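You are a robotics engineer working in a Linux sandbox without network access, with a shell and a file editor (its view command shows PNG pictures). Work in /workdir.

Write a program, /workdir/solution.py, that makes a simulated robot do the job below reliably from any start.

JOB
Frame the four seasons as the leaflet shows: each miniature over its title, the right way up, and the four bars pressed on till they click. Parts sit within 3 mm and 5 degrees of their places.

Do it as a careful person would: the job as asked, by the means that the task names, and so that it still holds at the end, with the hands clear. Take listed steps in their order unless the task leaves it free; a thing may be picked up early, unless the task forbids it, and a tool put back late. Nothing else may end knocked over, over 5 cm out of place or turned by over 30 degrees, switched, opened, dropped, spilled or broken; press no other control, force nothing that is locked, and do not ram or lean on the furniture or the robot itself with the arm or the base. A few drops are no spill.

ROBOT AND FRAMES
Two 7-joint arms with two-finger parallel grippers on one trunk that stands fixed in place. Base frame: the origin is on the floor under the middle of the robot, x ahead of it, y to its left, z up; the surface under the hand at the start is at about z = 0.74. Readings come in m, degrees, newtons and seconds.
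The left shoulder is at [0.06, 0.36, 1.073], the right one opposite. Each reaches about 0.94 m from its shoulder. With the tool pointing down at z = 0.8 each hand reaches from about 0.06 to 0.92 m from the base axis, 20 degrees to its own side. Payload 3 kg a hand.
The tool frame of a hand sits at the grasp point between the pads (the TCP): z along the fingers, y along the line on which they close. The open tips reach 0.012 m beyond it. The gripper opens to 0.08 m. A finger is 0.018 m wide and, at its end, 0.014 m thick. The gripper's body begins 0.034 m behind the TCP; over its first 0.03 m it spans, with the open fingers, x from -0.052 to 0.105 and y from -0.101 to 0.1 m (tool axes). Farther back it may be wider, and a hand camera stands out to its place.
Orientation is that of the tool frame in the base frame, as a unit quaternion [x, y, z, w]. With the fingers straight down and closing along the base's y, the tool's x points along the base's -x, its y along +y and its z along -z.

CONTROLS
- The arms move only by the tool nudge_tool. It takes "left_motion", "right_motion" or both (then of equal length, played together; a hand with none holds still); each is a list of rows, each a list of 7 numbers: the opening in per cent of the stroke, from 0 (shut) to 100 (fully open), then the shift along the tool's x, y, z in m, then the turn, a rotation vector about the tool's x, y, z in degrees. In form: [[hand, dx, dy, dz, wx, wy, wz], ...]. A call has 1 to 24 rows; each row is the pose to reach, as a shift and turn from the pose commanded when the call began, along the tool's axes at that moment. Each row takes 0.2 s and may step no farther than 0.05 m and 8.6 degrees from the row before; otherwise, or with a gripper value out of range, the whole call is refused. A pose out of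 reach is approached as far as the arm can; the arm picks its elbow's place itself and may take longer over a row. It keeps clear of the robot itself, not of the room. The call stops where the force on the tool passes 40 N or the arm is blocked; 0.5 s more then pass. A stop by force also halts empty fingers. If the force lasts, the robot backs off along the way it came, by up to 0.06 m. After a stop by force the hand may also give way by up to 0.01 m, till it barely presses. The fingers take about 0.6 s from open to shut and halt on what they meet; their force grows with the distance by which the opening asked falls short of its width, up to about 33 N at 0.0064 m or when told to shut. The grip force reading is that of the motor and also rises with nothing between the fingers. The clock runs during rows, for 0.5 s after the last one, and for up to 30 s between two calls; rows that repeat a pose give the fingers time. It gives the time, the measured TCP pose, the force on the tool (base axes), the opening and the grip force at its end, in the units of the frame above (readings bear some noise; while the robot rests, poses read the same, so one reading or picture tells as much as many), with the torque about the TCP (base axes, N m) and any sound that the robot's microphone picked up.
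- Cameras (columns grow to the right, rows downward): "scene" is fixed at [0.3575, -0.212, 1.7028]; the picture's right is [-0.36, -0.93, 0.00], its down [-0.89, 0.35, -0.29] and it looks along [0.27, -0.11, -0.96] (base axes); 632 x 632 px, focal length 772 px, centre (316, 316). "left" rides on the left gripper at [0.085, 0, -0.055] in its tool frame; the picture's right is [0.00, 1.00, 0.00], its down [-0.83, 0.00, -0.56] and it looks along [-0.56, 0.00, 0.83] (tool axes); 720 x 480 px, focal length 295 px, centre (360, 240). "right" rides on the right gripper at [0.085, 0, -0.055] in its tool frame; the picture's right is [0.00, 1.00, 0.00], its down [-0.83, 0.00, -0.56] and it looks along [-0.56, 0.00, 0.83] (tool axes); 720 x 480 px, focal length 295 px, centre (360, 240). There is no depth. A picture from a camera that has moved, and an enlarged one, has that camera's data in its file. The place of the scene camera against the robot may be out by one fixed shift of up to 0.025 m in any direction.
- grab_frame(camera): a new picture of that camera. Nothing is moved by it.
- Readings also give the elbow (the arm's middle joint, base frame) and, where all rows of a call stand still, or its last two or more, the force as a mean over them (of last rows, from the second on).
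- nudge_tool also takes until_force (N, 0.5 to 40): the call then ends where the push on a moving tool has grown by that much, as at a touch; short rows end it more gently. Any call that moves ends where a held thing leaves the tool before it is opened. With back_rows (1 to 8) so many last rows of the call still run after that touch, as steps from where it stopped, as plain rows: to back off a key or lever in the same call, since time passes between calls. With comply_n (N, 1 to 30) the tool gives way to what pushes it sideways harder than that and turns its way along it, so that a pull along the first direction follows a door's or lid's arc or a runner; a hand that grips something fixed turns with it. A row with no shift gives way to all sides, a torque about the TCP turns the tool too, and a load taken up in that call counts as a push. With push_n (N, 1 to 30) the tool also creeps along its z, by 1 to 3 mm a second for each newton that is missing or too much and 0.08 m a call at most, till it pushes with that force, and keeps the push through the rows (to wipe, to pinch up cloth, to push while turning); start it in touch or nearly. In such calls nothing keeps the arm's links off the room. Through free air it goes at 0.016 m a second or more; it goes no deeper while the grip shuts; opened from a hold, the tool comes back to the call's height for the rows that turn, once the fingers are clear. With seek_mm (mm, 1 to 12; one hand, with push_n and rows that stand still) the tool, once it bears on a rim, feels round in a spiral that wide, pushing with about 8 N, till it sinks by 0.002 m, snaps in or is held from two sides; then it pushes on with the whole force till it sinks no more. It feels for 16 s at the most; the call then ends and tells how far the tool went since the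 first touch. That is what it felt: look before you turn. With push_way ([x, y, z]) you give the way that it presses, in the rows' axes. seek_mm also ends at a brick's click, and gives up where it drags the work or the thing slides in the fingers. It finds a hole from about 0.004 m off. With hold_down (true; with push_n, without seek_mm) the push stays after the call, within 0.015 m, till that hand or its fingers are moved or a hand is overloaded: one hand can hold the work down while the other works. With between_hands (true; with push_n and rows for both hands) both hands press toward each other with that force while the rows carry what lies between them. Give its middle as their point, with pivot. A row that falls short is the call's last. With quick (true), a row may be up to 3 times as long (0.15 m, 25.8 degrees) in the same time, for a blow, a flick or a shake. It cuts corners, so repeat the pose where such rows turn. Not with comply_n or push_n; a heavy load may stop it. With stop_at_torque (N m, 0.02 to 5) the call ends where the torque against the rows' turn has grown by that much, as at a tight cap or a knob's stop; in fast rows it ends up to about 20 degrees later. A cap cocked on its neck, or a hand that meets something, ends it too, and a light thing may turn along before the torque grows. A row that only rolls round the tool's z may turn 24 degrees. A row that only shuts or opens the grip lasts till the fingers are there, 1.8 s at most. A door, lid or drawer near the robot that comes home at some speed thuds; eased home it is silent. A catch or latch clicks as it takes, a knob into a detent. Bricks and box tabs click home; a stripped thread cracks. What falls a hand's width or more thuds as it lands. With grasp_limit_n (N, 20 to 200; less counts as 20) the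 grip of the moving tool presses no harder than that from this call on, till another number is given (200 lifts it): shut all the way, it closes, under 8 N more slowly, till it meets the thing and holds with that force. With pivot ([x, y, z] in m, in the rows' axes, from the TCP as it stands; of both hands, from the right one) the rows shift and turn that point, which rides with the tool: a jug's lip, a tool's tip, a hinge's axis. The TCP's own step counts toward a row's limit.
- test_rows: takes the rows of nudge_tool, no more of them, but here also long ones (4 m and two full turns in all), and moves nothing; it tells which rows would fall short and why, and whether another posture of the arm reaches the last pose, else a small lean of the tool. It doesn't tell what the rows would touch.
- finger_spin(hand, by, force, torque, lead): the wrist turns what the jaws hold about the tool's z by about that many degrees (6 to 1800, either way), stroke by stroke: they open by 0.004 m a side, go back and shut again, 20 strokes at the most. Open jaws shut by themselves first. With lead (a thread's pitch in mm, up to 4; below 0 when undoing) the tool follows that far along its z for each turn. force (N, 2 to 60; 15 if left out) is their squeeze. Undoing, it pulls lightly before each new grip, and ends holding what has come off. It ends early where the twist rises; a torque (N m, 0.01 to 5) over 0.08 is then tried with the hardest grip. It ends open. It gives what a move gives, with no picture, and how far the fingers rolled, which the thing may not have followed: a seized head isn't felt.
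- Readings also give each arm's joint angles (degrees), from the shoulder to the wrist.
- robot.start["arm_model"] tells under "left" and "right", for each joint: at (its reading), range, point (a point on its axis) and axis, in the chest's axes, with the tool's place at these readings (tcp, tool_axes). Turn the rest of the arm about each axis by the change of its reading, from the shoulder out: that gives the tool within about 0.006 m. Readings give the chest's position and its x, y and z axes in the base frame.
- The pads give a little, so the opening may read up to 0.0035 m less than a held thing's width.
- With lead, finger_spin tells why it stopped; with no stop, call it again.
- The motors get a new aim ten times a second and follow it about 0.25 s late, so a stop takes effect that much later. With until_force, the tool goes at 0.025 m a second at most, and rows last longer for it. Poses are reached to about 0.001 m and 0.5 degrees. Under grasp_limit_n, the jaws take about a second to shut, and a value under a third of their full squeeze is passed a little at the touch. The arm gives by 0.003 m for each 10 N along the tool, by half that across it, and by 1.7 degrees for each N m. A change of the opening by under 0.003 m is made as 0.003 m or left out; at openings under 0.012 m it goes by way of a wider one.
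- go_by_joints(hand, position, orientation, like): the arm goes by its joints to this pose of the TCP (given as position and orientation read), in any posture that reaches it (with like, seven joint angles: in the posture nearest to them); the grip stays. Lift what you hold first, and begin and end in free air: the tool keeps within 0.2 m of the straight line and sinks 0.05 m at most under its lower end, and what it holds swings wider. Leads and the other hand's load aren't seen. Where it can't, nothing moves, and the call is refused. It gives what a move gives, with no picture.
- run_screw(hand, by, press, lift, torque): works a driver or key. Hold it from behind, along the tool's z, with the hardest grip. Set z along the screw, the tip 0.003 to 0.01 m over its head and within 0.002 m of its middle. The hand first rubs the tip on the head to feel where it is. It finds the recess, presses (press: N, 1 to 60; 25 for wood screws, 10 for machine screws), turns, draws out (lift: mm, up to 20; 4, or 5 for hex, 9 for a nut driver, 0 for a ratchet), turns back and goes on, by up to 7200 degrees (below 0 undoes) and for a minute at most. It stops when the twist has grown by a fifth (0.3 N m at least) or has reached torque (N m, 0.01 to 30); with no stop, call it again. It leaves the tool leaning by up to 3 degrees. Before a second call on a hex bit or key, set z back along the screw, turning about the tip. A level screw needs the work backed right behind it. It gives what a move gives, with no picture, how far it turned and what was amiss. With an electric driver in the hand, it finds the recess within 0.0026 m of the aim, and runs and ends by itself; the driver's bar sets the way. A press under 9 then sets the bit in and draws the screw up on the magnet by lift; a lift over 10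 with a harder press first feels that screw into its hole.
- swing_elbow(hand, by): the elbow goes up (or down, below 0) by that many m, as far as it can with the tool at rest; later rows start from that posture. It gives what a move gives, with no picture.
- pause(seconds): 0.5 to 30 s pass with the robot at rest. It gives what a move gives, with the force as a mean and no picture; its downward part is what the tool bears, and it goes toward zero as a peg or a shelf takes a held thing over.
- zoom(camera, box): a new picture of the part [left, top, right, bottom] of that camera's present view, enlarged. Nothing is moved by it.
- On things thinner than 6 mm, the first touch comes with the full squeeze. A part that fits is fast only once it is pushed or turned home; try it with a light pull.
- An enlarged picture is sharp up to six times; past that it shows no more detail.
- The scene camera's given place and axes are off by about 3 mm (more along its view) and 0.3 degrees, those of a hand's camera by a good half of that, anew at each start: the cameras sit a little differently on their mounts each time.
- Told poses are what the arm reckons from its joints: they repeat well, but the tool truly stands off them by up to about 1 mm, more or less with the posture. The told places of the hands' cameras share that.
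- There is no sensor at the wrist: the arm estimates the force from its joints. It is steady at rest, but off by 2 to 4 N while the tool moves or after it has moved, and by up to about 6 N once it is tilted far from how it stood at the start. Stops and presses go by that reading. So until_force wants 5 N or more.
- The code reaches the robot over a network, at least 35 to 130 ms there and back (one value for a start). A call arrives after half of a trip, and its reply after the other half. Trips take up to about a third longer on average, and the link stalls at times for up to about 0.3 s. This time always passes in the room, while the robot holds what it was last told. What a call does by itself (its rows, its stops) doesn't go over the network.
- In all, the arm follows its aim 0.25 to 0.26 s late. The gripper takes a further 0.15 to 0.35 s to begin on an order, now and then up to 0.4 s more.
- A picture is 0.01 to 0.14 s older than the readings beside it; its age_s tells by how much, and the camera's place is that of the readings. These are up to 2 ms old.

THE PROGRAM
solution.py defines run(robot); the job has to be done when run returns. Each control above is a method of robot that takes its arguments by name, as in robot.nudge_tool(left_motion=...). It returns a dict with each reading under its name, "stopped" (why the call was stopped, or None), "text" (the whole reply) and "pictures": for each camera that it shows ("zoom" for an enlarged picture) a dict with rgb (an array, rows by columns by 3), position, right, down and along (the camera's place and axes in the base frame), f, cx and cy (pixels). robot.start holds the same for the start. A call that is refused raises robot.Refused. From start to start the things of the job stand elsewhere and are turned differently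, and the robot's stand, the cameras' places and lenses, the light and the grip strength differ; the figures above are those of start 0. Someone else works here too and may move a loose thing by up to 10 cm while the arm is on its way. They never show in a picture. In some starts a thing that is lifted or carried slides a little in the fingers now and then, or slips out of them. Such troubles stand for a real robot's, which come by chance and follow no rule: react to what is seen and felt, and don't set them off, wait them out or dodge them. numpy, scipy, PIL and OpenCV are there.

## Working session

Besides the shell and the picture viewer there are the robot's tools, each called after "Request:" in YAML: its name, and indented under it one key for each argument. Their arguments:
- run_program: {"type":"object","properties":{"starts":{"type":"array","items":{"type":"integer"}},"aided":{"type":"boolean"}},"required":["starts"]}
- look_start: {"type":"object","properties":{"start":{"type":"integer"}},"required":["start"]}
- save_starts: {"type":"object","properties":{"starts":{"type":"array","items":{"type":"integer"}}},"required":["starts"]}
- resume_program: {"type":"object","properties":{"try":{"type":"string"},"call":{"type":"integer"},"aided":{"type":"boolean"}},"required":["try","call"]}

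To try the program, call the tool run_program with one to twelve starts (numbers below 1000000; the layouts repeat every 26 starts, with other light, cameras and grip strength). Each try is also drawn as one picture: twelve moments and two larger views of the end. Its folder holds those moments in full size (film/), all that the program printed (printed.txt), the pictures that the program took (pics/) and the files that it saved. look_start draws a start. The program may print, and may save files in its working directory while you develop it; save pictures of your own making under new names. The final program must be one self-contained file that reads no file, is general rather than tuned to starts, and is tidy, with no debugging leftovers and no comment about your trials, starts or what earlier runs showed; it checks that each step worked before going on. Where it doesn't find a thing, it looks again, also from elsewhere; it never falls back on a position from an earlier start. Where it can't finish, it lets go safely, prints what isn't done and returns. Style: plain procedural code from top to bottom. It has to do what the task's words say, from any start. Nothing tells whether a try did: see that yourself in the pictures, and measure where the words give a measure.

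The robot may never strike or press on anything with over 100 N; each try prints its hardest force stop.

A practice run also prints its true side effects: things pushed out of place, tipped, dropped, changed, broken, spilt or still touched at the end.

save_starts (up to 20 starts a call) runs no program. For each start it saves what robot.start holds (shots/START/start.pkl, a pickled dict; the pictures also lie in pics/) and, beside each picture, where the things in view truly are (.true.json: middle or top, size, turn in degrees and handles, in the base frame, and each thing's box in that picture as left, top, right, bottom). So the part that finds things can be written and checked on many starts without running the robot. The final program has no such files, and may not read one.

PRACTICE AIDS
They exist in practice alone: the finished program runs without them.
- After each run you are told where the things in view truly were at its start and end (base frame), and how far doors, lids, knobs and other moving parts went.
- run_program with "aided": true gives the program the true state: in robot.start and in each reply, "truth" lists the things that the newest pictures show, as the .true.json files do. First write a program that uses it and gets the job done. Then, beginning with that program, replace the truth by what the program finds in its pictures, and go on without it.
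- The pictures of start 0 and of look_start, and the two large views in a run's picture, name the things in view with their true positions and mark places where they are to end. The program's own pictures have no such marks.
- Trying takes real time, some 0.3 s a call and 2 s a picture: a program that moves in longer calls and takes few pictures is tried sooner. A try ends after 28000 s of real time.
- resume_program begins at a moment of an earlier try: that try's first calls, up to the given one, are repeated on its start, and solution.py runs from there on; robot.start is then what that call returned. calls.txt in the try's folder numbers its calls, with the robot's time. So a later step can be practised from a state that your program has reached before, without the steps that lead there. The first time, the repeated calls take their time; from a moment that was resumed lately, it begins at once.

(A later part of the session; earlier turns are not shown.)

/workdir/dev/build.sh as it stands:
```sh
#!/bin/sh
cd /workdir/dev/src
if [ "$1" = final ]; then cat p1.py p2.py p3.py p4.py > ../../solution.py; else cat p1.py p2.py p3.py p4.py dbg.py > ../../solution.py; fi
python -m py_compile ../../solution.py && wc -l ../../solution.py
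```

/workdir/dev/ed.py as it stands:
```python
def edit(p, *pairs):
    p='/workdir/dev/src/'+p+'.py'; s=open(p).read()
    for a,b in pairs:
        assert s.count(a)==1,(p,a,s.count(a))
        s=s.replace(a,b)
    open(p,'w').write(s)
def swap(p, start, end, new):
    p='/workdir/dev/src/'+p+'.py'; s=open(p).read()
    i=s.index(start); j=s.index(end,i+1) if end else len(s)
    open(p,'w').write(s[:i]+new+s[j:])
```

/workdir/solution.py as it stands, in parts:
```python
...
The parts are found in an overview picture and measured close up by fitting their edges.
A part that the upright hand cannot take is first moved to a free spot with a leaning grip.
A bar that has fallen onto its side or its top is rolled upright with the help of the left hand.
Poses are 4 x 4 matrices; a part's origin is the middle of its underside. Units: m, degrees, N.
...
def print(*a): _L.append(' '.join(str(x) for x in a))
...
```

```bash
cd /workdir; grep -n "survey \[\|next_move\|TROUBLE\|Looking\|dragging\|t=" runs/049_start81/log.txt | cut -c1-250 | head -16; cp -r dev/src dev/src_v049; cat dev/src/p2.py
```

```text
3:survey [6.4s] board (0.602,-0.201,0.7400,170) wall -0.534 side -0.464 foot 0.881 front 0.344 clutter 1757 lon(0.801,-0.212,0.7400,-90) lon(0.838,-0.284,0.7400,88) sho(0.586,0.030,0.7400,7) sho(0.629,-0.029,0.7400,0) sum(0.844,-0.486,0.7400,84) spr(
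4:next_move [3.2s] seat 0 summer None place None
5:dragging_hand [2.2s] summer (0.844,-0.486,0.7400,84) slide [-34.64  20.  ] stance [  0.84  -0.46   0.77 -80.67 -16.    16.  ]
7:  t=226.4 row 8 (right hand): the force on the tool changed by as much as  [] F=[0.2, -1.0, -0.1] w=0.0
10:survey [6.4s] board (0.602,-0.201,0.7400,171) wall -0.534 side -0.464 foot 0.881 front 0.346 clutter 1778 lon(0.801,-0.212,0.7400,-90) lon(0.839,-0.285,0.7400,-92) sho(0.629,-0.030,0.7400,0) sho(0.586,0.029,0.7400,7) sum(0.813,-0.467,0.7400,85) sp
11:next_move [2.3s] seat 0 summer [180.  -8.   5.] place (0.776,-0.014,0.7400,130)
17:  t=278.3 row 8 (right hand): the force on the tool changed by as much as  [] F=[-1.7, -0.9, -0.1] w=0.0475
21:survey [6.4s] board (0.602,-0.201,0.7400,170) wall -0.536 side -0.464 foot 0.881 front 0.344 clutter 1744 lon(0.801,-0.213,0.7400,90) lon(0.839,-0.285,0.7400,88) sho(0.629,-0.030,0.7400,0) sho(0.587,0.029,0.7400,7) sum(0.777,-0.015,0.7400,130) spr
22:next_move [0.6s] seat 0 summer [0. 8. 0.] place (0.774,-0.016,0.7400,175)
29:  t=329.5 row 9 (right hand): the force on the tool changed by as much as  [] F=[1.9, -0.4, -0.8] w=0.0471
33:survey [6.8s] board (0.602,-0.201,0.7400,170) wall -0.536 side -0.464 foot 0.881 front 0.342 clutter 1763 lon(0.801,-0.212,0.7400,-90) lon(0.839,-0.284,0.7400,-92) sho(0.587,0.029,0.7400,7) sho(0.629,-0.030,0.7400,0) sum(0.775,-0.017,0.7400,175) s
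34:next_move [0.0s] seat 0 summer [0. 0. 0.] place None
43:  t=381.9 row 7 (right hand): the force on the tool changed by as much as  [] F=[-2.3, -0.4, -1.5] w=0.0471
55:survey [6.7s] board (0.602,-0.201,0.7400,171) wall -0.536 side -0.464 foot 0.881 front 0.342 clutter 1752 lon(0.839,-0.285,0.7400,88) sho(0.629,-0.030,0.7400,0) sho(0.587,0.029,0.7400,7) lon(0.800,-0.211,0.7400,90) spr(0.750,-0.376,0.7400,139) win
56:next_move [0.0s] seat 1 spring [0. 0. 0.] place None
65:  t=437.6 row 9 (right hand): the force on the tool changed by as much as  [] F=[0.0, 0.5, -0.4] w=0.0471
# ---------------------------------------------------------------- pictures

def make_view(picture, screen):
    """A picture with its camera's told pose, its colour gradients and the boxes that screen it."""
    told = shift(*picture["position"])
    axes = np.column_stack([picture[name] for name in ("right", "down", "along")])
    told[:3, :3] = Rotation.from_matrix(axes).as_matrix()
    rgb = np.asarray(picture["rgb"], np.float32)
    smooth = cv2.GaussianBlur(rgb, (0, 0), 0.7)
    slopes = [cv2.Sobel(smooth, cv2.CV_32F, dx, 1 - dx, scale=1 / 8) for dx in (1, 0)]
    return Record(rgb=rgb, slopes=slopes, told=told, f=picture["f"], screen=screen,
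                  centre=np.array([picture["cx"], picture["cy"]]))


def project(view, camera, points):
    seen = local(camera, points)
    return view.centre + view.f * seen[..., :2] / np.maximum(seen[..., 2:], 1e-4)


def in_picture(view, pixels, margin=0.0):
    size = np.array(view.rgb.shape[1::-1])
    return ((pixels > margin) & (pixels < size - margin)).all(-1)


def sample(image, pixels):
    pixels = np.clip(pixels - 0.5, -10, 10000).astype(np.float32)
    return cv2.remap(image, pixels, None, cv2.INTER_CUBIC, borderMode=cv2.BORDER_REPLICATE)


def tones(rgb):
    """Brightness, warmth and greenness as logarithms: exposure and colour cast only add to them."""
    red, green, blue = np.moveaxis(np.log(np.maximum(np.asarray(rgb, np.float32), 0) + 8), -1, 0)
    return np.stack([(red + green + blue) / 3, red - blue, 1.5 * green - 0.75 * (red + blue)], -1)


def plan_view(view, camera, area, height, cell):
    """The picture laid out on a level plane: columns along x, rows along y."""
    xs, ys = np.arange(area[0], area[1], cell), np.arange(area[2], area[3], cell)
    points = np.stack([*np.meshgrid(xs, ys), np.full((len(ys), len(xs)), height)], -1)
    pixels = project(view, camera, points)
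    seen = in_picture(view, pixels)
    seen[seen] = ~hidden(camera[:3, 3], points[seen], view.screen, 0.002)
    blur = 0.4 * cell * view.f / max(camera[2, 3] - height, 0.05)
    rgb = sample(cv2.GaussianBlur(view.rgb, (0, 0), blur), pixels)
    if seen.any():
        rgb[~seen] = np.median(rgb[seen], axis=0)
    return Record(rgb=rgb, tones=tones(rgb), seen=seen, points=points, cell=cell)


# ---------------------------------------------------------------- finding things roughly

def canvas(size, rim, cell):
    """Coordinates, four to a cell, over a rectangle and a rim round it."""
    counts = np.round((np.array(size[:2]) + 2 * rim) / cell).astype(int) * 4
    return np.meshgrid(*[(np.arange(n) - (n - 1) / 2) * cell / 4 for n in counts])


def shrunk(rgb):
    small = cv2.resize(rgb, None, fx=0.25, fy=0.25, interpolation=cv2.INTER_AREA)
    return tones(cv2.GaussianBlur(small, (0, 0), 0.6))


def miniature_pattern(season, cell):
    """The painting: birches left, a bush right, ground below; with some table round it."""
    x, y = canvas(SIZE[season], 0.005, cell)
    sky, ground, crown, bush = PAINT[season]
    rgb = np.full((*x.shape, 3), sky, np.float32)
    rgb[y < -0.011] = ground
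    rgb[np.hypot((x - 0.019) / 0.011, (y + 0.005) / 0.008) < 1] = bush
    rgb[np.hypot((x + 0.0105) / 0.020, (y - 0.0065) / 0.0155) < 1] = crown
    for trunk in (-0.016, -0.0105, -0.005):
        rgb[(abs(x - trunk) < 0.0006) & (abs(y - 0.001) < 0.015)] = TRUNK_RGB
    rgb[(abs(x) > SIZE[season][0] / 2) | (abs(y) > SIZE[season][1] / 2)] = TABLE_RGB
    return shrunk(rgb)


def board_pattern(cell, filled):
    """The board with its mat and titles, and with the parts of the filled seats."""
    x, y = canvas(BOARD, 0.006, cell)
    rgb = np.full((*x.shape, 3), TABLE_RGB, np.float32)
    rgb[(abs(x) < BOARD[0] / 2) & (abs(y) < BOARD[1] / 2)] = WOOD_RGB
    rgb[(abs(x) < MAT[0] / 2) & (abs(y) < MAT[1] / 2)] = MAT_RGB
    for seat, (kind, left, up, yaw) in enumerate(SEATS):
        half = SIZE[kind][1::-1] / 2 if yaw else SIZE[kind][:2] / 2
        inside = (abs(x - left) < half[0]) & (abs(y - up) < half[1])
        if kind in SEASONS:
            rgb[inside] = np.mean(PAINT[kind], axis=0) if seat in filled else WOOD_RGB
            rgb[(abs(x - left) < 0.026) & (abs(y - up + 0.0325) < 0.0045)] = TITLE_RGB
        elif seat in filled:
            rgb[inside] = np.array(WOOD_RGB) * 0.55
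    return shrunk(rgb)


def strip_pattern(kind, cell):
    x, y = canvas(SIZE[kind], 0.02, cell)
    return np.float32((abs(x) < SIZE[kind][0] / 2) & (abs(y) < SIZE[kind][1] / 2))[2::4, 2::4]


def best_matches(plan, patterns, step, allowed):
    """For each pattern: the score, middle and turn of its best match where the middle is allowed."""
    rows, columns = plan.seen.shape
    side = int(np.hypot(rows, columns))
    best = {name: (-1.0, plan.points[0, 0], 0.0) for name in patterns}
    for yaw in np.arange(0, 180, step):
        warp = cv2.getRotationMatrix2D(((columns - 1) / 2, (rows - 1) / 2), yaw, 1)
        warp[:, 2] += (side - columns) / 2, (side - rows) / 2
        image = cv2.warpAffine(plan.tones, warp, (side, side), borderMode=cv2.BORDER_REPLICATE)
        mask = cv2.warpAffine(allowed.astype(np.uint8), warp, (side, side), flags=cv2.INTER_NEAREST)
        for (name, pattern), flip in itertools.product(patterns.items(), (0, 180)):
            height, width = pattern.shape[:2]
            left, top, wide, high = cv2.boundingRect(mask)
            left, top = max(left - width // 2, 0), max(top - height // 2, 0)
            part = image[top:top + high + height - 1, left:left + wide + width - 1]
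            if part.shape[0] < height or part.shape[1] < width:
                continue
            scores = cv2.matchTemplate(part, np.rot90(pattern, flip // 90).copy(), cv2.TM_CCOEFF_NORMED)
            scores *= mask[top + height // 2:, left + width // 2:][:len(scores), :scores.shape[1]]
            _, score, _, (column, row) = cv2.minMaxLoc(scores)
            if score > best[name][0]:
                middle = (left + column + (width - 1) / 2, top + row + (height - 1) / 2, 1)
                offset = cv2.invertAffineTransform(warp) @ middle * plan.cell
                best[name] = score, plan.points[0, 0] + (*offset, 0), yaw + flip
    return best


def find_stripes(plan, allowed):
    """Thin, straight lines on a dark ground, gold or glaring white, as (middle, turn, length)."""
    light = cv2.GaussianBlur(np.log(plan.rgb[..., :2].mean(-1).clip(0) + 8), (0, 0), 0.7)
    disc = cv2.getStructuringElement(cv2.MORPH_ELLIPSE, (int(0.013 / plan.cell) | 1,) * 2)
    ridge = cv2.morphologyEx(light, cv2.MORPH_TOPHAT, disc)
    warmth = cv2.GaussianBlur(plan.tones[..., 1], (0, 0), 1) - np.median(plan.tones[..., 1])
    gold = (ridge > 0.25) & ((warmth > 0.15) | (light > np.median(light) + 0.3)) & allowed
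    stripes = []
    lines = cv2.HoughLinesP(gold.astype(np.uint8), 1, np.pi / 360, int(0.06 / plan.cell),
                            minLineLength=0.10 / plan.cell, maxLineGap=0.003 / plan.cell)
    points, weights = plan.points[gold], ridge[gold]
    for line in [] if lines is None else lines[:, 0]:
        ends = plan.points[line[1], line[0]], plan.points[line[3], line[2]]
        middle, along = np.mean(ends, axis=0), (ends[1] - ends[0]) / np.linalg.norm(ends[1] - ends[0])
        for _ in range(3):
            near = np.flatnonzero(abs(np.cross(points - middle, along)[:, 2]) < 0.0025)
            near = near[np.argsort((points[near] - middle) @ along)]
            steps = (points[near] - middle) @ along
            runs = np.r_[0, np.cumsum(np.diff(steps) > 0.0045)]
            near = near[runs == runs[abs(steps).argmin()]]
            middle = np.average(points[near], axis=0, weights=weights[near])
            along = np.linalg.svd(points[near] - middle, full_matrices=False)[2][0]
        steps = (points[near] - middle) @ along
        middle = middle + along * (steps.min() + steps.max()) / 2
        if all(np.linalg.norm(middle - other[0]) > 0.008 for other in stripes):
            stripes.append((middle, np.degrees(np.arctan2(along[1], along[0])), np.ptp(steps)))
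    return stripes


# A bar's foot is lost in its shadow, so that its silhouette lies higher than its axis by this much.
SHADED_FOOT = 0.004


def silhouettes(view, point):
    """The picture as 1 where it has the reddish brown of a bar, stripe and all, and 0 elsewhere; with soft edges.

    Colours are judged against the table's, which are the coolest; sizes hold near the point.
    """
    colour = tones(cv2.GaussianBlur(view.rgb, (0, 0), 1.2))
    table = np.median(colour[colour[..., 1] < np.quantile(colour[..., 1], 0.2)], axis=0)
    brightness, warmth, greenness = np.moveaxis(colour - table, -1, 0)
    brown = (brightness < 0.4) & (warmth > 0.3) & (greenness > -0.17) & (greenness < 0.1 * warmth - 0.05)
    millimetre = 0.001 * view.f / np.linalg.norm(view.camera[:3, 3] - point)
    disc = cv2.getStructuringElement(cv2.MORPH_ELLIPSE, (int(12 * millimetre) | 1,) * 2)
    brown = cv2.morphologyEx(cv2.medianBlur(np.float32(brown), 3), cv2.MORPH_CLOSE, disc)
    return cv2.GaussianBlur(brown, (0, 0), 3 * millimetre)


def strip_scores(view, brown, length, ends):
    """For each pair of ends: how much browner the strip of a bar between them is than its surroundings."""
    half = length / 2 + 0.005
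    x, y = (grid.reshape(-1, 1) for grid in np.meshgrid(np.linspace(-1, 1, 28) * (half + 0.012),
                                                        np.arange(-5, 6) * 0.004))
    inside, outside = (abs(x) < half) & (abs(y) < 0.01), (abs(x) > half) | (abs(y) > 0.014)
    middle, along = ends.mean(1, keepdims=True), unit(np.diff(ends, axis=1))
    pixels = project(view, view.camera, middle + x * along + y * unit(np.cross(along, middle - view.camera[:3, 3])))
    values = np.where(in_picture(view, pixels), sample(brown, pixels), 0.4)
    return values[:, inside.ravel()].mean(1) - values[:, outside.ravel()].mean(1)


def trace_axis(first, second, length, ends):
    """The ends of a bar's axis from its silhouettes, and how well it shows in the two views.

    It is sought where the first view sees the given ends, and up to 0.085 m nearer to that view.
    """
    views = [(view, silhouettes(view, ends.mean(0))) for view in (first, second)]
    grid = np.array(list(itertools.product(np.linspace(-1, 1, 21), repeat=2)))[..., None]
    rays, along = unit(first.camera[:3, 3] - ends), unit(ends[1] - ends[0])
    ends, aside = ends + 0.035 * rays, unit(np.cross(along, rays))
    for reach, judges in ((0.02 * aside, views[:1]), (0.04 * along, views[:1]), (0.05 * rays, views),
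                          (0.03 * along, views), (0.005 * aside, views), (0.012 * rays, views)):
        tried = ends + grid * reach
        tried = tried.mean(1, keepdims=True) + unit(np.diff(tried, axis=1)) * [[-length / 2], [length / 2]]
        ends = tried[sum(strip_scores(*judge, length, tried) for judge in judges).argmax()]
    return ends - (0, 0, SHADED_FOOT), np.mean([strip_scores(*judge, length, ends[None]) for judge in views])


def find_limits(plan, board):
    """The y of the wall and of the leaflet's side, the x of its foot and of the table's front; the bare table."""
    warmth = cv2.GaussianBlur(plan.tones[..., 1], (0, 0), 1)
    on_board = local(board, plan.points)
    middle_strip = (abs(on_board[..., 0]) < 0.005) & (abs(on_board[..., 1]) < 0.06) & plan.seen
    table = np.quantile(warmth[plan.seen], 0.25)
    bare = (warmth < table + 0.4 * (np.median(warmth[middle_strip]) - table)) & plan.seen
    _, labels, stats, _ = cv2.connectedComponentsWithStats(bare.astype(np.uint8))
    bare &= stats[labels, cv2.CC_STAT_AREA] > 0.01 / plan.cell ** 2
    x, y = plan.points[..., 0], plan.points[..., 1]
    wall = np.median(np.where(bare, y, np.inf).min(0)[bare.sum(0) > 0.2 / plan.cell])
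    across = (y[:, 0] > wall + 0.18) & (y[:, 0] < wall + 0.50)
    foot = np.quantile(np.where(bare, x, -np.inf).max(1)[across], 0.87) - LEAFLET_LIP
    side = y[bare & (x > foot + 0.02) & (y < wall + 0.18)].max(initial=wall)
    front = np.median(np.where(bare, x, np.inf).min(1)[across])
    return wall, side, foot, front, bare


# ---------------------------------------------------------------- measuring things exactly

# When an edge is sought, by the sine of the angle under which the side below it is seen.
ALWAYS, SIDE_HIDDEN, SIDE_SEEN = (-1, 1), (-1, 0.01), (0.01, 1)
SIDE_GLIMPSED, SIDE_SHOWN = (0.01, 0.5), (0.12, 1)
BEVEL_HIDDEN, BEVEL_SHOWN = (-1, -0.65), (-0.65, 1)

# How the colour changes outward across an edge.
ANY_CHANGE, LESS_BLUE, LESS_WARM = (0, 0, 0), (0, 0, -1), (-0.7, 0, 0.7)
LESS_GOLD, LESS_BROWN = (-0.7, -0.7, 0), (-0.4, 0, 1.2)

# How far a pose may be off its guess: shifts, then turns.
LYING_FLAT = (0.01, 0.01, 0.0005, 0.2, 0.2, 5)
NEARLY_FLAT = (0.01, 0.01, 0.003, 1, 1, 5)
PROPPED_MINIATURE = (0.02, 0.02, 0.02, 15, 15, 10)
PROPPED_BAR = (0.01, 0.005, 0.002, 0.3, 1.5, 3)
TRIANGULATED = (0.005, 0.0005, 0.0005, 0.3, 0.3, 0.3)
HELD_SQUARE = (0.005, 0.002, 0.004, 0.5, 4, 0.5)
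IN_SEAT = (0.0006, 0.0006, 0.00001, 0.01, 0.01, 0.5)

# How far the ends of a bar, found by its edges, may lie from those of its silhouette.
AGREED = (0.025, 0.005, 0.008)

# The sizes of detail, in mm, by which a painting is first found and then located exactly.
COARSE, FINE = (0.7, 5), (0.5, 1.5)


def rectangle(pose, size, when, change, spacing=0.005, inward=False):
    """Edge marks round a rectangle, one a row: point, way along, way out, when seen, colour change."""
    marks = []
    for axis, side in itertools.product((0, 1), (-1, 1)):
        along, out = np.eye(3)[axis], np.eye(3)[1 - axis] * side
        count = max(int(size[axis] / spacing), 4 if size[axis] > 0.01 else 1)
        for step in ((np.arange(count) + 0.5) / count - 0.5) * (size[axis] - 0.003):
            point = along * step + out * size[1 - axis] / 2
            marks.append([*placed(pose, point), *pose[:3, :3] @ along,
                          *pose[:3, :3] @ (-out if inward else out), *when, *change])
    return np.array(marks)


def top_marks(pose, kind, spacing=0.005):
    """The rim of a miniature's painting, or the sides of a bar's stripe."""
    size, top = SIZE[kind], pose @ shift(z=SIZE[kind][2])
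    if kind in SEASONS:
        return np.vstack([rectangle(top, size - 2 * BEVEL, SIDE_HIDDEN, ANY_CHANGE, spacing),
                          rectangle(top @ shift(z=-BEVEL), size, SIDE_SEEN, ANY_CHANGE, spacing)])
    return rectangle(top, (size[0], STRIPE_WIDTH), ALWAYS, LESS_GOLD, spacing)[:-2]


def part_marks(kind):
    size = SIZE[kind]
    if kind in SEASONS:
        sides = rectangle(shift(z=CHAMFER), size, SIDE_SHOWN, ANY_CHANGE)
        return np.vstack([top_marks(shift(), kind, 0.003), sides])
    if kind in UPRIGHT:
        return rectangle(shift(z=size[2]), size - 0.0003, ALWAYS, ANY_CHANGE, 0.004)
    sides = rectangle(shift(z=size[2]), size - 0.0005, SIDE_HIDDEN, LESS_BROWN)
    return np.vstack([top_marks(shift(), kind), sides[sides[:, 3] != 0]])


def bevel_marks(kind):
    """A miniature's outline as it shows from close by, where its pale bevel stands out from the table."""
    size = SIZE[kind]
    return np.vstack([rectangle(shift(z=size[2] - BEVEL), size, BEVEL_SHOWN, LESS_GOLD, 0.002),
                      rectangle(shift(z=size[2]), size - 2 * BEVEL, BEVEL_HIDDEN, ANY_CHANGE, 0.002)])


def moved_marks(pose, marks):
    return np.hstack([placed(pose, marks[:, :3]), marks[:, 3:6] @ pose[:3, :3].T,
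                      marks[:, 6:9] @ pose[:3, :3].T, marks[:, 9:]])


def seat_on_board(seat):
    _, x, y, yaw = SEATS[seat]
    return lying(x, y, BOARD[2], yaw)


def board_marks(filled):
    """The edges of the board, and those of the parts that lie in its seats at the given poses."""
    marks = [rectangle(shift(z=MAT[2]), MAT, ALWAYS, LESS_BLUE),
             rectangle(shift(z=BOARD[2] - 0.0002), BOARD, SIDE_HIDDEN, LESS_WARM),
             rectangle(shift(z=BOARD[2] - 0.0002), BOARD - 0.0007, SIDE_GLIMPSED, LESS_GOLD)]
    for seat, (kind, x, y, _) in enumerate(SEATS):
        if seat in filled:
            marks.append(top_marks(filled[seat], kind))
        elif kind in SEASONS:
            marks.append(rectangle(shift(x, y, MAT[2]), WINDOW, SIDE_HIDDEN, LESS_BLUE, inward=True))
    return np.vstack(marks)


def find_edges(view, marks, pose, boxes, reach):
    """Searches across each visible mark for its edge; gives marks, edge pixels, normals, strengths."""
    camera = view.camera
    eye, points = camera[:3, 3], placed(pose, marks[:, :3])
    along, out = marks[:, 3:6] @ pose[:3, :3].T, marks[:, 6:9] @ pose[:3, :3].T
    facing = ((eye - points) * out).sum(1) / np.linalg.norm(eye - points, axis=1)
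    due = (facing > marks[:, 9]) & (facing < marks[:, 10]) & in_picture(view, project(view, camera, points), 4)
    due &= ~hidden(eye, points, view.screen, 0.0015) & ~hidden(eye, points, boxes, 0.001)
    marks, points, along, out = marks[due], points[due], along[due], out[due]
    if not len(marks):
        return marks, np.zeros((0, 2)), np.zeros((0, 2)), np.zeros(0)
    pixels = project(view, camera, points)
    tangent = project(view, camera, points + 0.001 * along) - pixels
    normal = tangent[:, ::-1] * (1, -1) / np.linalg.norm(tangent, axis=1, keepdims=True)
    normal *= np.sign(((project(view, camera, points + 0.001 * out) - pixels) * normal).sum(1))[:, None]
    radius = np.maximum(reach * view.f / np.linalg.norm(eye - points, axis=1), 2.0)
    steps = np.linspace(-1, 1, 49)
    probes = pixels[:, None] + (radius[:, None] * steps)[..., None] * normal[:, None]
    change = np.mean([sample(view.slopes[axis], probes + k * tangent[:, None]) * normal[:, axis, None, None]
                      for k in (-1.2, -0.6, 0, 0.6, 1.2) for axis in (0, 1)], axis=0) * 2
    strength = np.where(marks[:, 11:].any(1)[:, None], (change * marks[:, None, 11:]).sum(-1),
                        np.linalg.norm(change, axis=-1))
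    peaks = (strength[:, 1:-1] >= strength[:, :-2]) & (strength[:, 1:-1] > strength[:, 2:])
    best = (np.where(peaks, strength[:, 1:-1], 0) * (1 - 0.6 * steps[1:-1] ** 2)).argmax(1)
    rows = np.arange(len(marks))
    before, at, after = (strength[rows, best + k] for k in range(3))
    offset = np.clip(0.5 * (after - before) / np.maximum(2 * at - before - after, 1e-6), -0.5, 0.5)
    found = pixels + (radius * (steps[best + 1] + offset * (steps[1] - steps[0])))[:, None] * normal
    return marks, found, normal, np.where(peaks[rows, best], at, 0)


def misses(view, camera, pose, edges):
    """By how many pixels each mark misses its edge."""
    marks, found, normal, _ = edges
    return ((project(view, camera, placed(pose, marks[:, :3])) - found) * normal).sum(1)


def adjust(errors, values, spread, trust, tolerance):
    """Robust least squares; the values are expected to be near 0, within their spread."""
    for _ in range(5):
        now = errors(values)
        slopes = 25 * np.column_stack([errors(values + step) - errors(values - step) for step in np.diag(spread / 50)])
        weighted = slopes.T * trust / (1 + (now / tolerance) ** 2) ** 2
        values = values - spread * np.linalg.solve(weighted @ slopes + np.eye(len(values)),
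                                                   weighted @ now + values / spread)
    return values


def trust_in(edges):
    return np.clip(edges[3] / 4 - 0.25, 0, 1)


def settle(view, marks, guess, spread, boxes, reach):
    """Moves the guessed pose onto the edges; gives the pose and the share of marks that agree."""
    values, spread = np.zeros(6), np.array(spread, float)
    pixel = np.linalg.norm(view.camera[:3, 3] - guess[:3, 3]) / view.f
    for radius in [reach, reach] + [r for r in (0.004, 0.002, 0.001) if r < reach] + [0.0007]:
        edges = find_edges(view, marks, guess @ twist(values), boxes, radius)
        if len(edges[0]) < 15:
            return guess, 0.0
        values = adjust(lambda v: misses(view, view.camera, guess @ twist(v), edges), values, spread,
                        trust_in(edges), max(radius / pixel, 1.2))
    pose = guess @ twist(values)
    edges = find_edges(view, marks, pose, boxes, 0.0015)
    if len(edges[0]) < 15:
        return guess, 0.0
    agree = (abs(misses(view, view.camera, pose, edges)) < max(0.0004 / pixel, 0.8)) & (edges[3] > 2)
    lengthwise = abs(edges[0][:, 3:6] @ marks[0, 3:6]) > 0.7
    return pose, np.mean([agree[group].mean() for group in (lengthwise, ~lengthwise) if group.sum() > 3])


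def fit(view, marks, guess, spread, boxes, reach):
    """The best pose from searches of growing width round the guess, with its quality."""
    results = []
    for width in (0.001, 0.002, 0.004, 0.008, 0.016):
        if width <= reach and all(quality < 0.93 for _, quality in results):
            results.append(settle(view, marks, guess, spread, boxes, width))
    return max(results, key=lambda result: result[1])


def stripe_slide(view, kind, pose, boxes):
    """How far the bar lies along itself from the pose, by its stripe's ends; None if none is seen.

    The stripe stands out by its yellow in the shade, and by its brightness where it glares.
    """
    length, _, height = SIZE[kind]
    steps, across = np.arange(-150, 151) * 0.0001, np.arange(-12, 13) * 0.0005
    slides, weights = [], []
    for side in (-1, 1):
        x, y = np.meshgrid(side * (length / 2 - STRIPE_INSET + steps), across)
        points = placed(pose, np.stack([x, y, np.full_like(x, height)], -1))
        pixels = project(view, view.camera, points)
        colour = tones(sample(view.rgb, pixels))
        light, warmth, greenness = (colour[abs(across) < 0.0013].mean(0) - colour[abs(across) > 0.0033].mean(0)).T
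        stripe = np.maximum(0.75 * warmth + greenness / 3, light).clip(0)
        drop = np.convolve(stripe, np.repeat([-1, 1], 30) / 30, "valid")
        end = drop.argmax() + 30
        seen = in_picture(view, pixels[12, end], 3)
        seen &= not hidden(view.camera[:3, 3], points[12, [end]], view.screen + boxes, 0.002).any()
        if seen and drop.max() > 0.3 * max(stripe[:end].mean(), 0.3) and 0 < drop.argmax() < len(drop) - 1:
            slides.append(side * steps[end])
            weights.append(np.sum((pixels[12, end + 5] - pixels[12, end - 5]) ** 2))
    return np.average(slides, weights=weights) if slides else None


def top_lines(view, kind, pose, offsets):
    """The brightness along lines on the top of a bar at this pose, and where they are all in the picture."""
    length, _, height = SIZE[kind]
    x, y = np.meshgrid(np.linspace(-0.45, 0.45, 100) * length, offsets)
    pixels = project(view, view.camera, placed(pose, np.stack([x, y, np.full_like(x, height)], -1)))
    return tones(sample(view.rgb, pixels))[..., 0], in_picture(view, pixels).all(0)


def lacks_stripe(view, kind, pose):
    """Tells whether no bright line runs within 0.004 m of the middle of the bar's top."""
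    lines, seen = top_lines(view, kind, pose, np.arange(-9, 10) * 0.001)
    ridges = lines[5:-5] - np.maximum(lines[:-10], lines[10:])
    return seen.mean() > 0.5 and np.quantile(ridges.max(0)[seen], 0.6) < 0.15


def shows_holes(view, kind, pose):
    """Tells whether each half of the bar's top has a dark spot, as the holes for the pegs are."""
    lines, _ = top_lines(view, kind, pose, (-0.004, -0.002, 0, 0.002, 0.004))
    return all((np.median(half, axis=1) - half.min(1)).max() > 0.6 for half in np.hsplit(lines, 2))


def fit_bar(view, kind, frame, offset, spread, boxes, reach, needs_end=True):
    """Finds a bar near frame @ offset by its sides and its stripe; gives the moved frame and the quality."""
    marks = moved_marks(offset, part_marks(kind))
    if kind in UPRIGHT:
        return fit(view, marks, frame, spread, boxes, reach)
    for width in (reach, 0.001):
        frame, quality = fit(view, marks, frame, spread, boxes, width)
        slide = stripe_slide(view, kind, frame @ offset, boxes)
        if slide is None:
            return frame, 0.0 if needs_end else quality
        frame = frame @ offset @ shift(slide) @ np.linalg.inv(offset)
    return frame, quality


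def face_picture(view, rgb, pose, rim=0.0):
    """The painting of a miniature at this pose as seen straight on, a millimetre to a cell."""
    size = SIZE[SEASONS[0]]
    x, y = (grid[1::4, 1::4] + 0.001 / 8 for grid in canvas(size, rim - 0.001, 0.001))
    points = placed(pose, np.stack([x, y, np.full_like(x, size[2])], -1))
    return tones(sample(rgb, project(view, view.camera, points)))


def softened(view, pose):
    """The picture, blurred to about a millimetre at the pose."""
    return cv2.GaussianBlur(view.rgb, (0, 0), 0.0005 * view.f / np.linalg.norm((view.camera - pose)[:3, 3]))


def detail(face, band=COARSE):
    """The pattern of a face without its shading, scaled to unit contrast."""
    pattern = cv2.GaussianBlur(face, (0, 0), band[0]) - cv2.GaussianBlur(face, (0, 0), band[1])
    return pattern / (pattern.std() + 1e-6)


def best_slide(view, rgb, wanted, pose, rim):
    """The shift along its face, up to the rim, at which the pose best shows the wanted detail; with its score."""
    around = detail(face_picture(view, rgb, pose, rim))
    _, score, _, place = cv2.minMaxLoc(cv2.matchTemplate(around, wanted, cv2.TM_CCOEFF_NORMED))
    return score, shift(*(np.array(place) * 0.001 - rim))


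def fit_face(view, face, frame, offset, spread, starts=((0,) * 6,)):
    """Finds a known painting near frame @ offset; gives the moved frame and the likeness."""
    rgb, wanted = softened(view, frame @ offset), {band: detail(face, band) for band in (COARSE, FINE)}
    candidates = []
    for start in starts:
        score, slide = best_slide(view, rgb, wanted[COARSE], frame @ twist(start) @ offset, 0.016)
        candidates.append((score, untwist(twist(start) @ offset @ slide @ np.linalg.inv(offset))))

    def errors(band, values):
        return (detail(face_picture(view, rgb, frame @ twist(values) @ offset), band) - wanted[band]).ravel()

    def refined(band, values):
        for _ in range(2):
            values = adjust(functools.partial(errors, band), values, np.array(spread), 0.1, 3.0)
        return values

    def likeness(values):
        return 1 - np.mean(errors(COARSE, values) ** 2) / 2

    candidates = sorted(candidates, key=lambda candidate: -candidate[0])[:3]
    values = refined(FINE, max((refined(COARSE, values) for _, values in candidates), key=likeness))
    return frame @ twist(values), likeness(values)


def seek_face(view, face, point):
    """Finds a known painting within 0.03 m of the point, however it is turned or tilted."""
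    rgb, wanted, candidates = softened(view, shift(*point)), detail(face), []
    leans = [shift()] + [turn(22 * np.cos(way), 22 * np.sin(way)) for way in np.radians(range(0, 360, 45))]
    for yaw, lean in itertools.product(range(0, 360, 12), leans):
        pose = lying(*point, yaw) @ lean
        score, slide = best_slide(view, rgb, wanted, pose, 0.03)
        candidates.append((score, pose @ slide))
    return max((fit_face(view, face, pose, np.eye(4), PROPPED_MINIATURE)
                for _, pose in sorted(candidates, key=lambda candidate: -candidate[0])[:4]),
               key=lambda result: result[1])
```

```bash
cd /workdir; cat > dev/e.py <<'E'
exec(open('/workdir/dev/ed.py').read())
edit('p1',('''A part that the upright hand cannot take is first moved to a free spot with a leaning grip.
''','''A part that the upright hand cannot take is first moved to a free spot with a leaning grip,
or drawn into the open under the fingertips.
'''))
E
python dev/e.py; dev/build.sh final
python - <<'E'
import ast,re,collections
s=open('/workdir/solution.py').read()
print('long',[i+1 for i,l in enumerate(s.split('\n')) if len(l)>120])
t=ast.parse(s)
names=[n.name for n in t.body if isinstance(n,(ast.FunctionDef,ast.ClassDef))]
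for n in t.body:
    if isinstance(n,ast.Assign):
        names+=[x.id for tg in n.targets for x in ast.walk(tg) if isinstance(x,ast.Name)]
c=collections.Counter(x.id for x in ast.walk(t) if isinstance(x,ast.Name) and isinstance(x.ctx,ast.Load))
print('unused',[n for n in names if not c[n]])
print('dups',[n for n,k in collections.Counter(names).items() if k>1])
import builtins
for f in t.body:
    if isinstance(f,ast.FunctionDef):
        st={x.id for x in ast.walk(f) if isinstance(x,ast.Name) and isinstance(x.ctx,ast.Store)}|{a.arg for x in ast.walk(f) if isinstance(x,ast.arguments) for a in x.args+([x.kwarg] if x.kwarg else [])}|{x.name for x in ast.walk(f) if isinstance(x,(ast.FunctionDef,ast.ExceptHandler))}
        ld={x.id for x in ast.walk(f) if isinstance(x,ast.Name) and isinstance(x.ctx,ast.Load)}
        u=st-ld-{'_',f.name,None}
        und=ld-st-set(names)-set(dir(builtins))-{'np','cv2','contextlib','functools','itertools','Record','cKDTree','Rotation'}
        if u or und: print(f.name,'unused',u,'undefined',und)
print(re.findall(r'open\(|pickle|imwrite|truth|print\(.*',s))
E
```

```text
1820 ../../solution.py
long []
unused ['run']
dups ['SIZE']
['print(f"Looking again: {trouble}.")', 'print(f"Not done: {\', \'.join(undone)}." if undone else "The four seasons are framed.")']
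```

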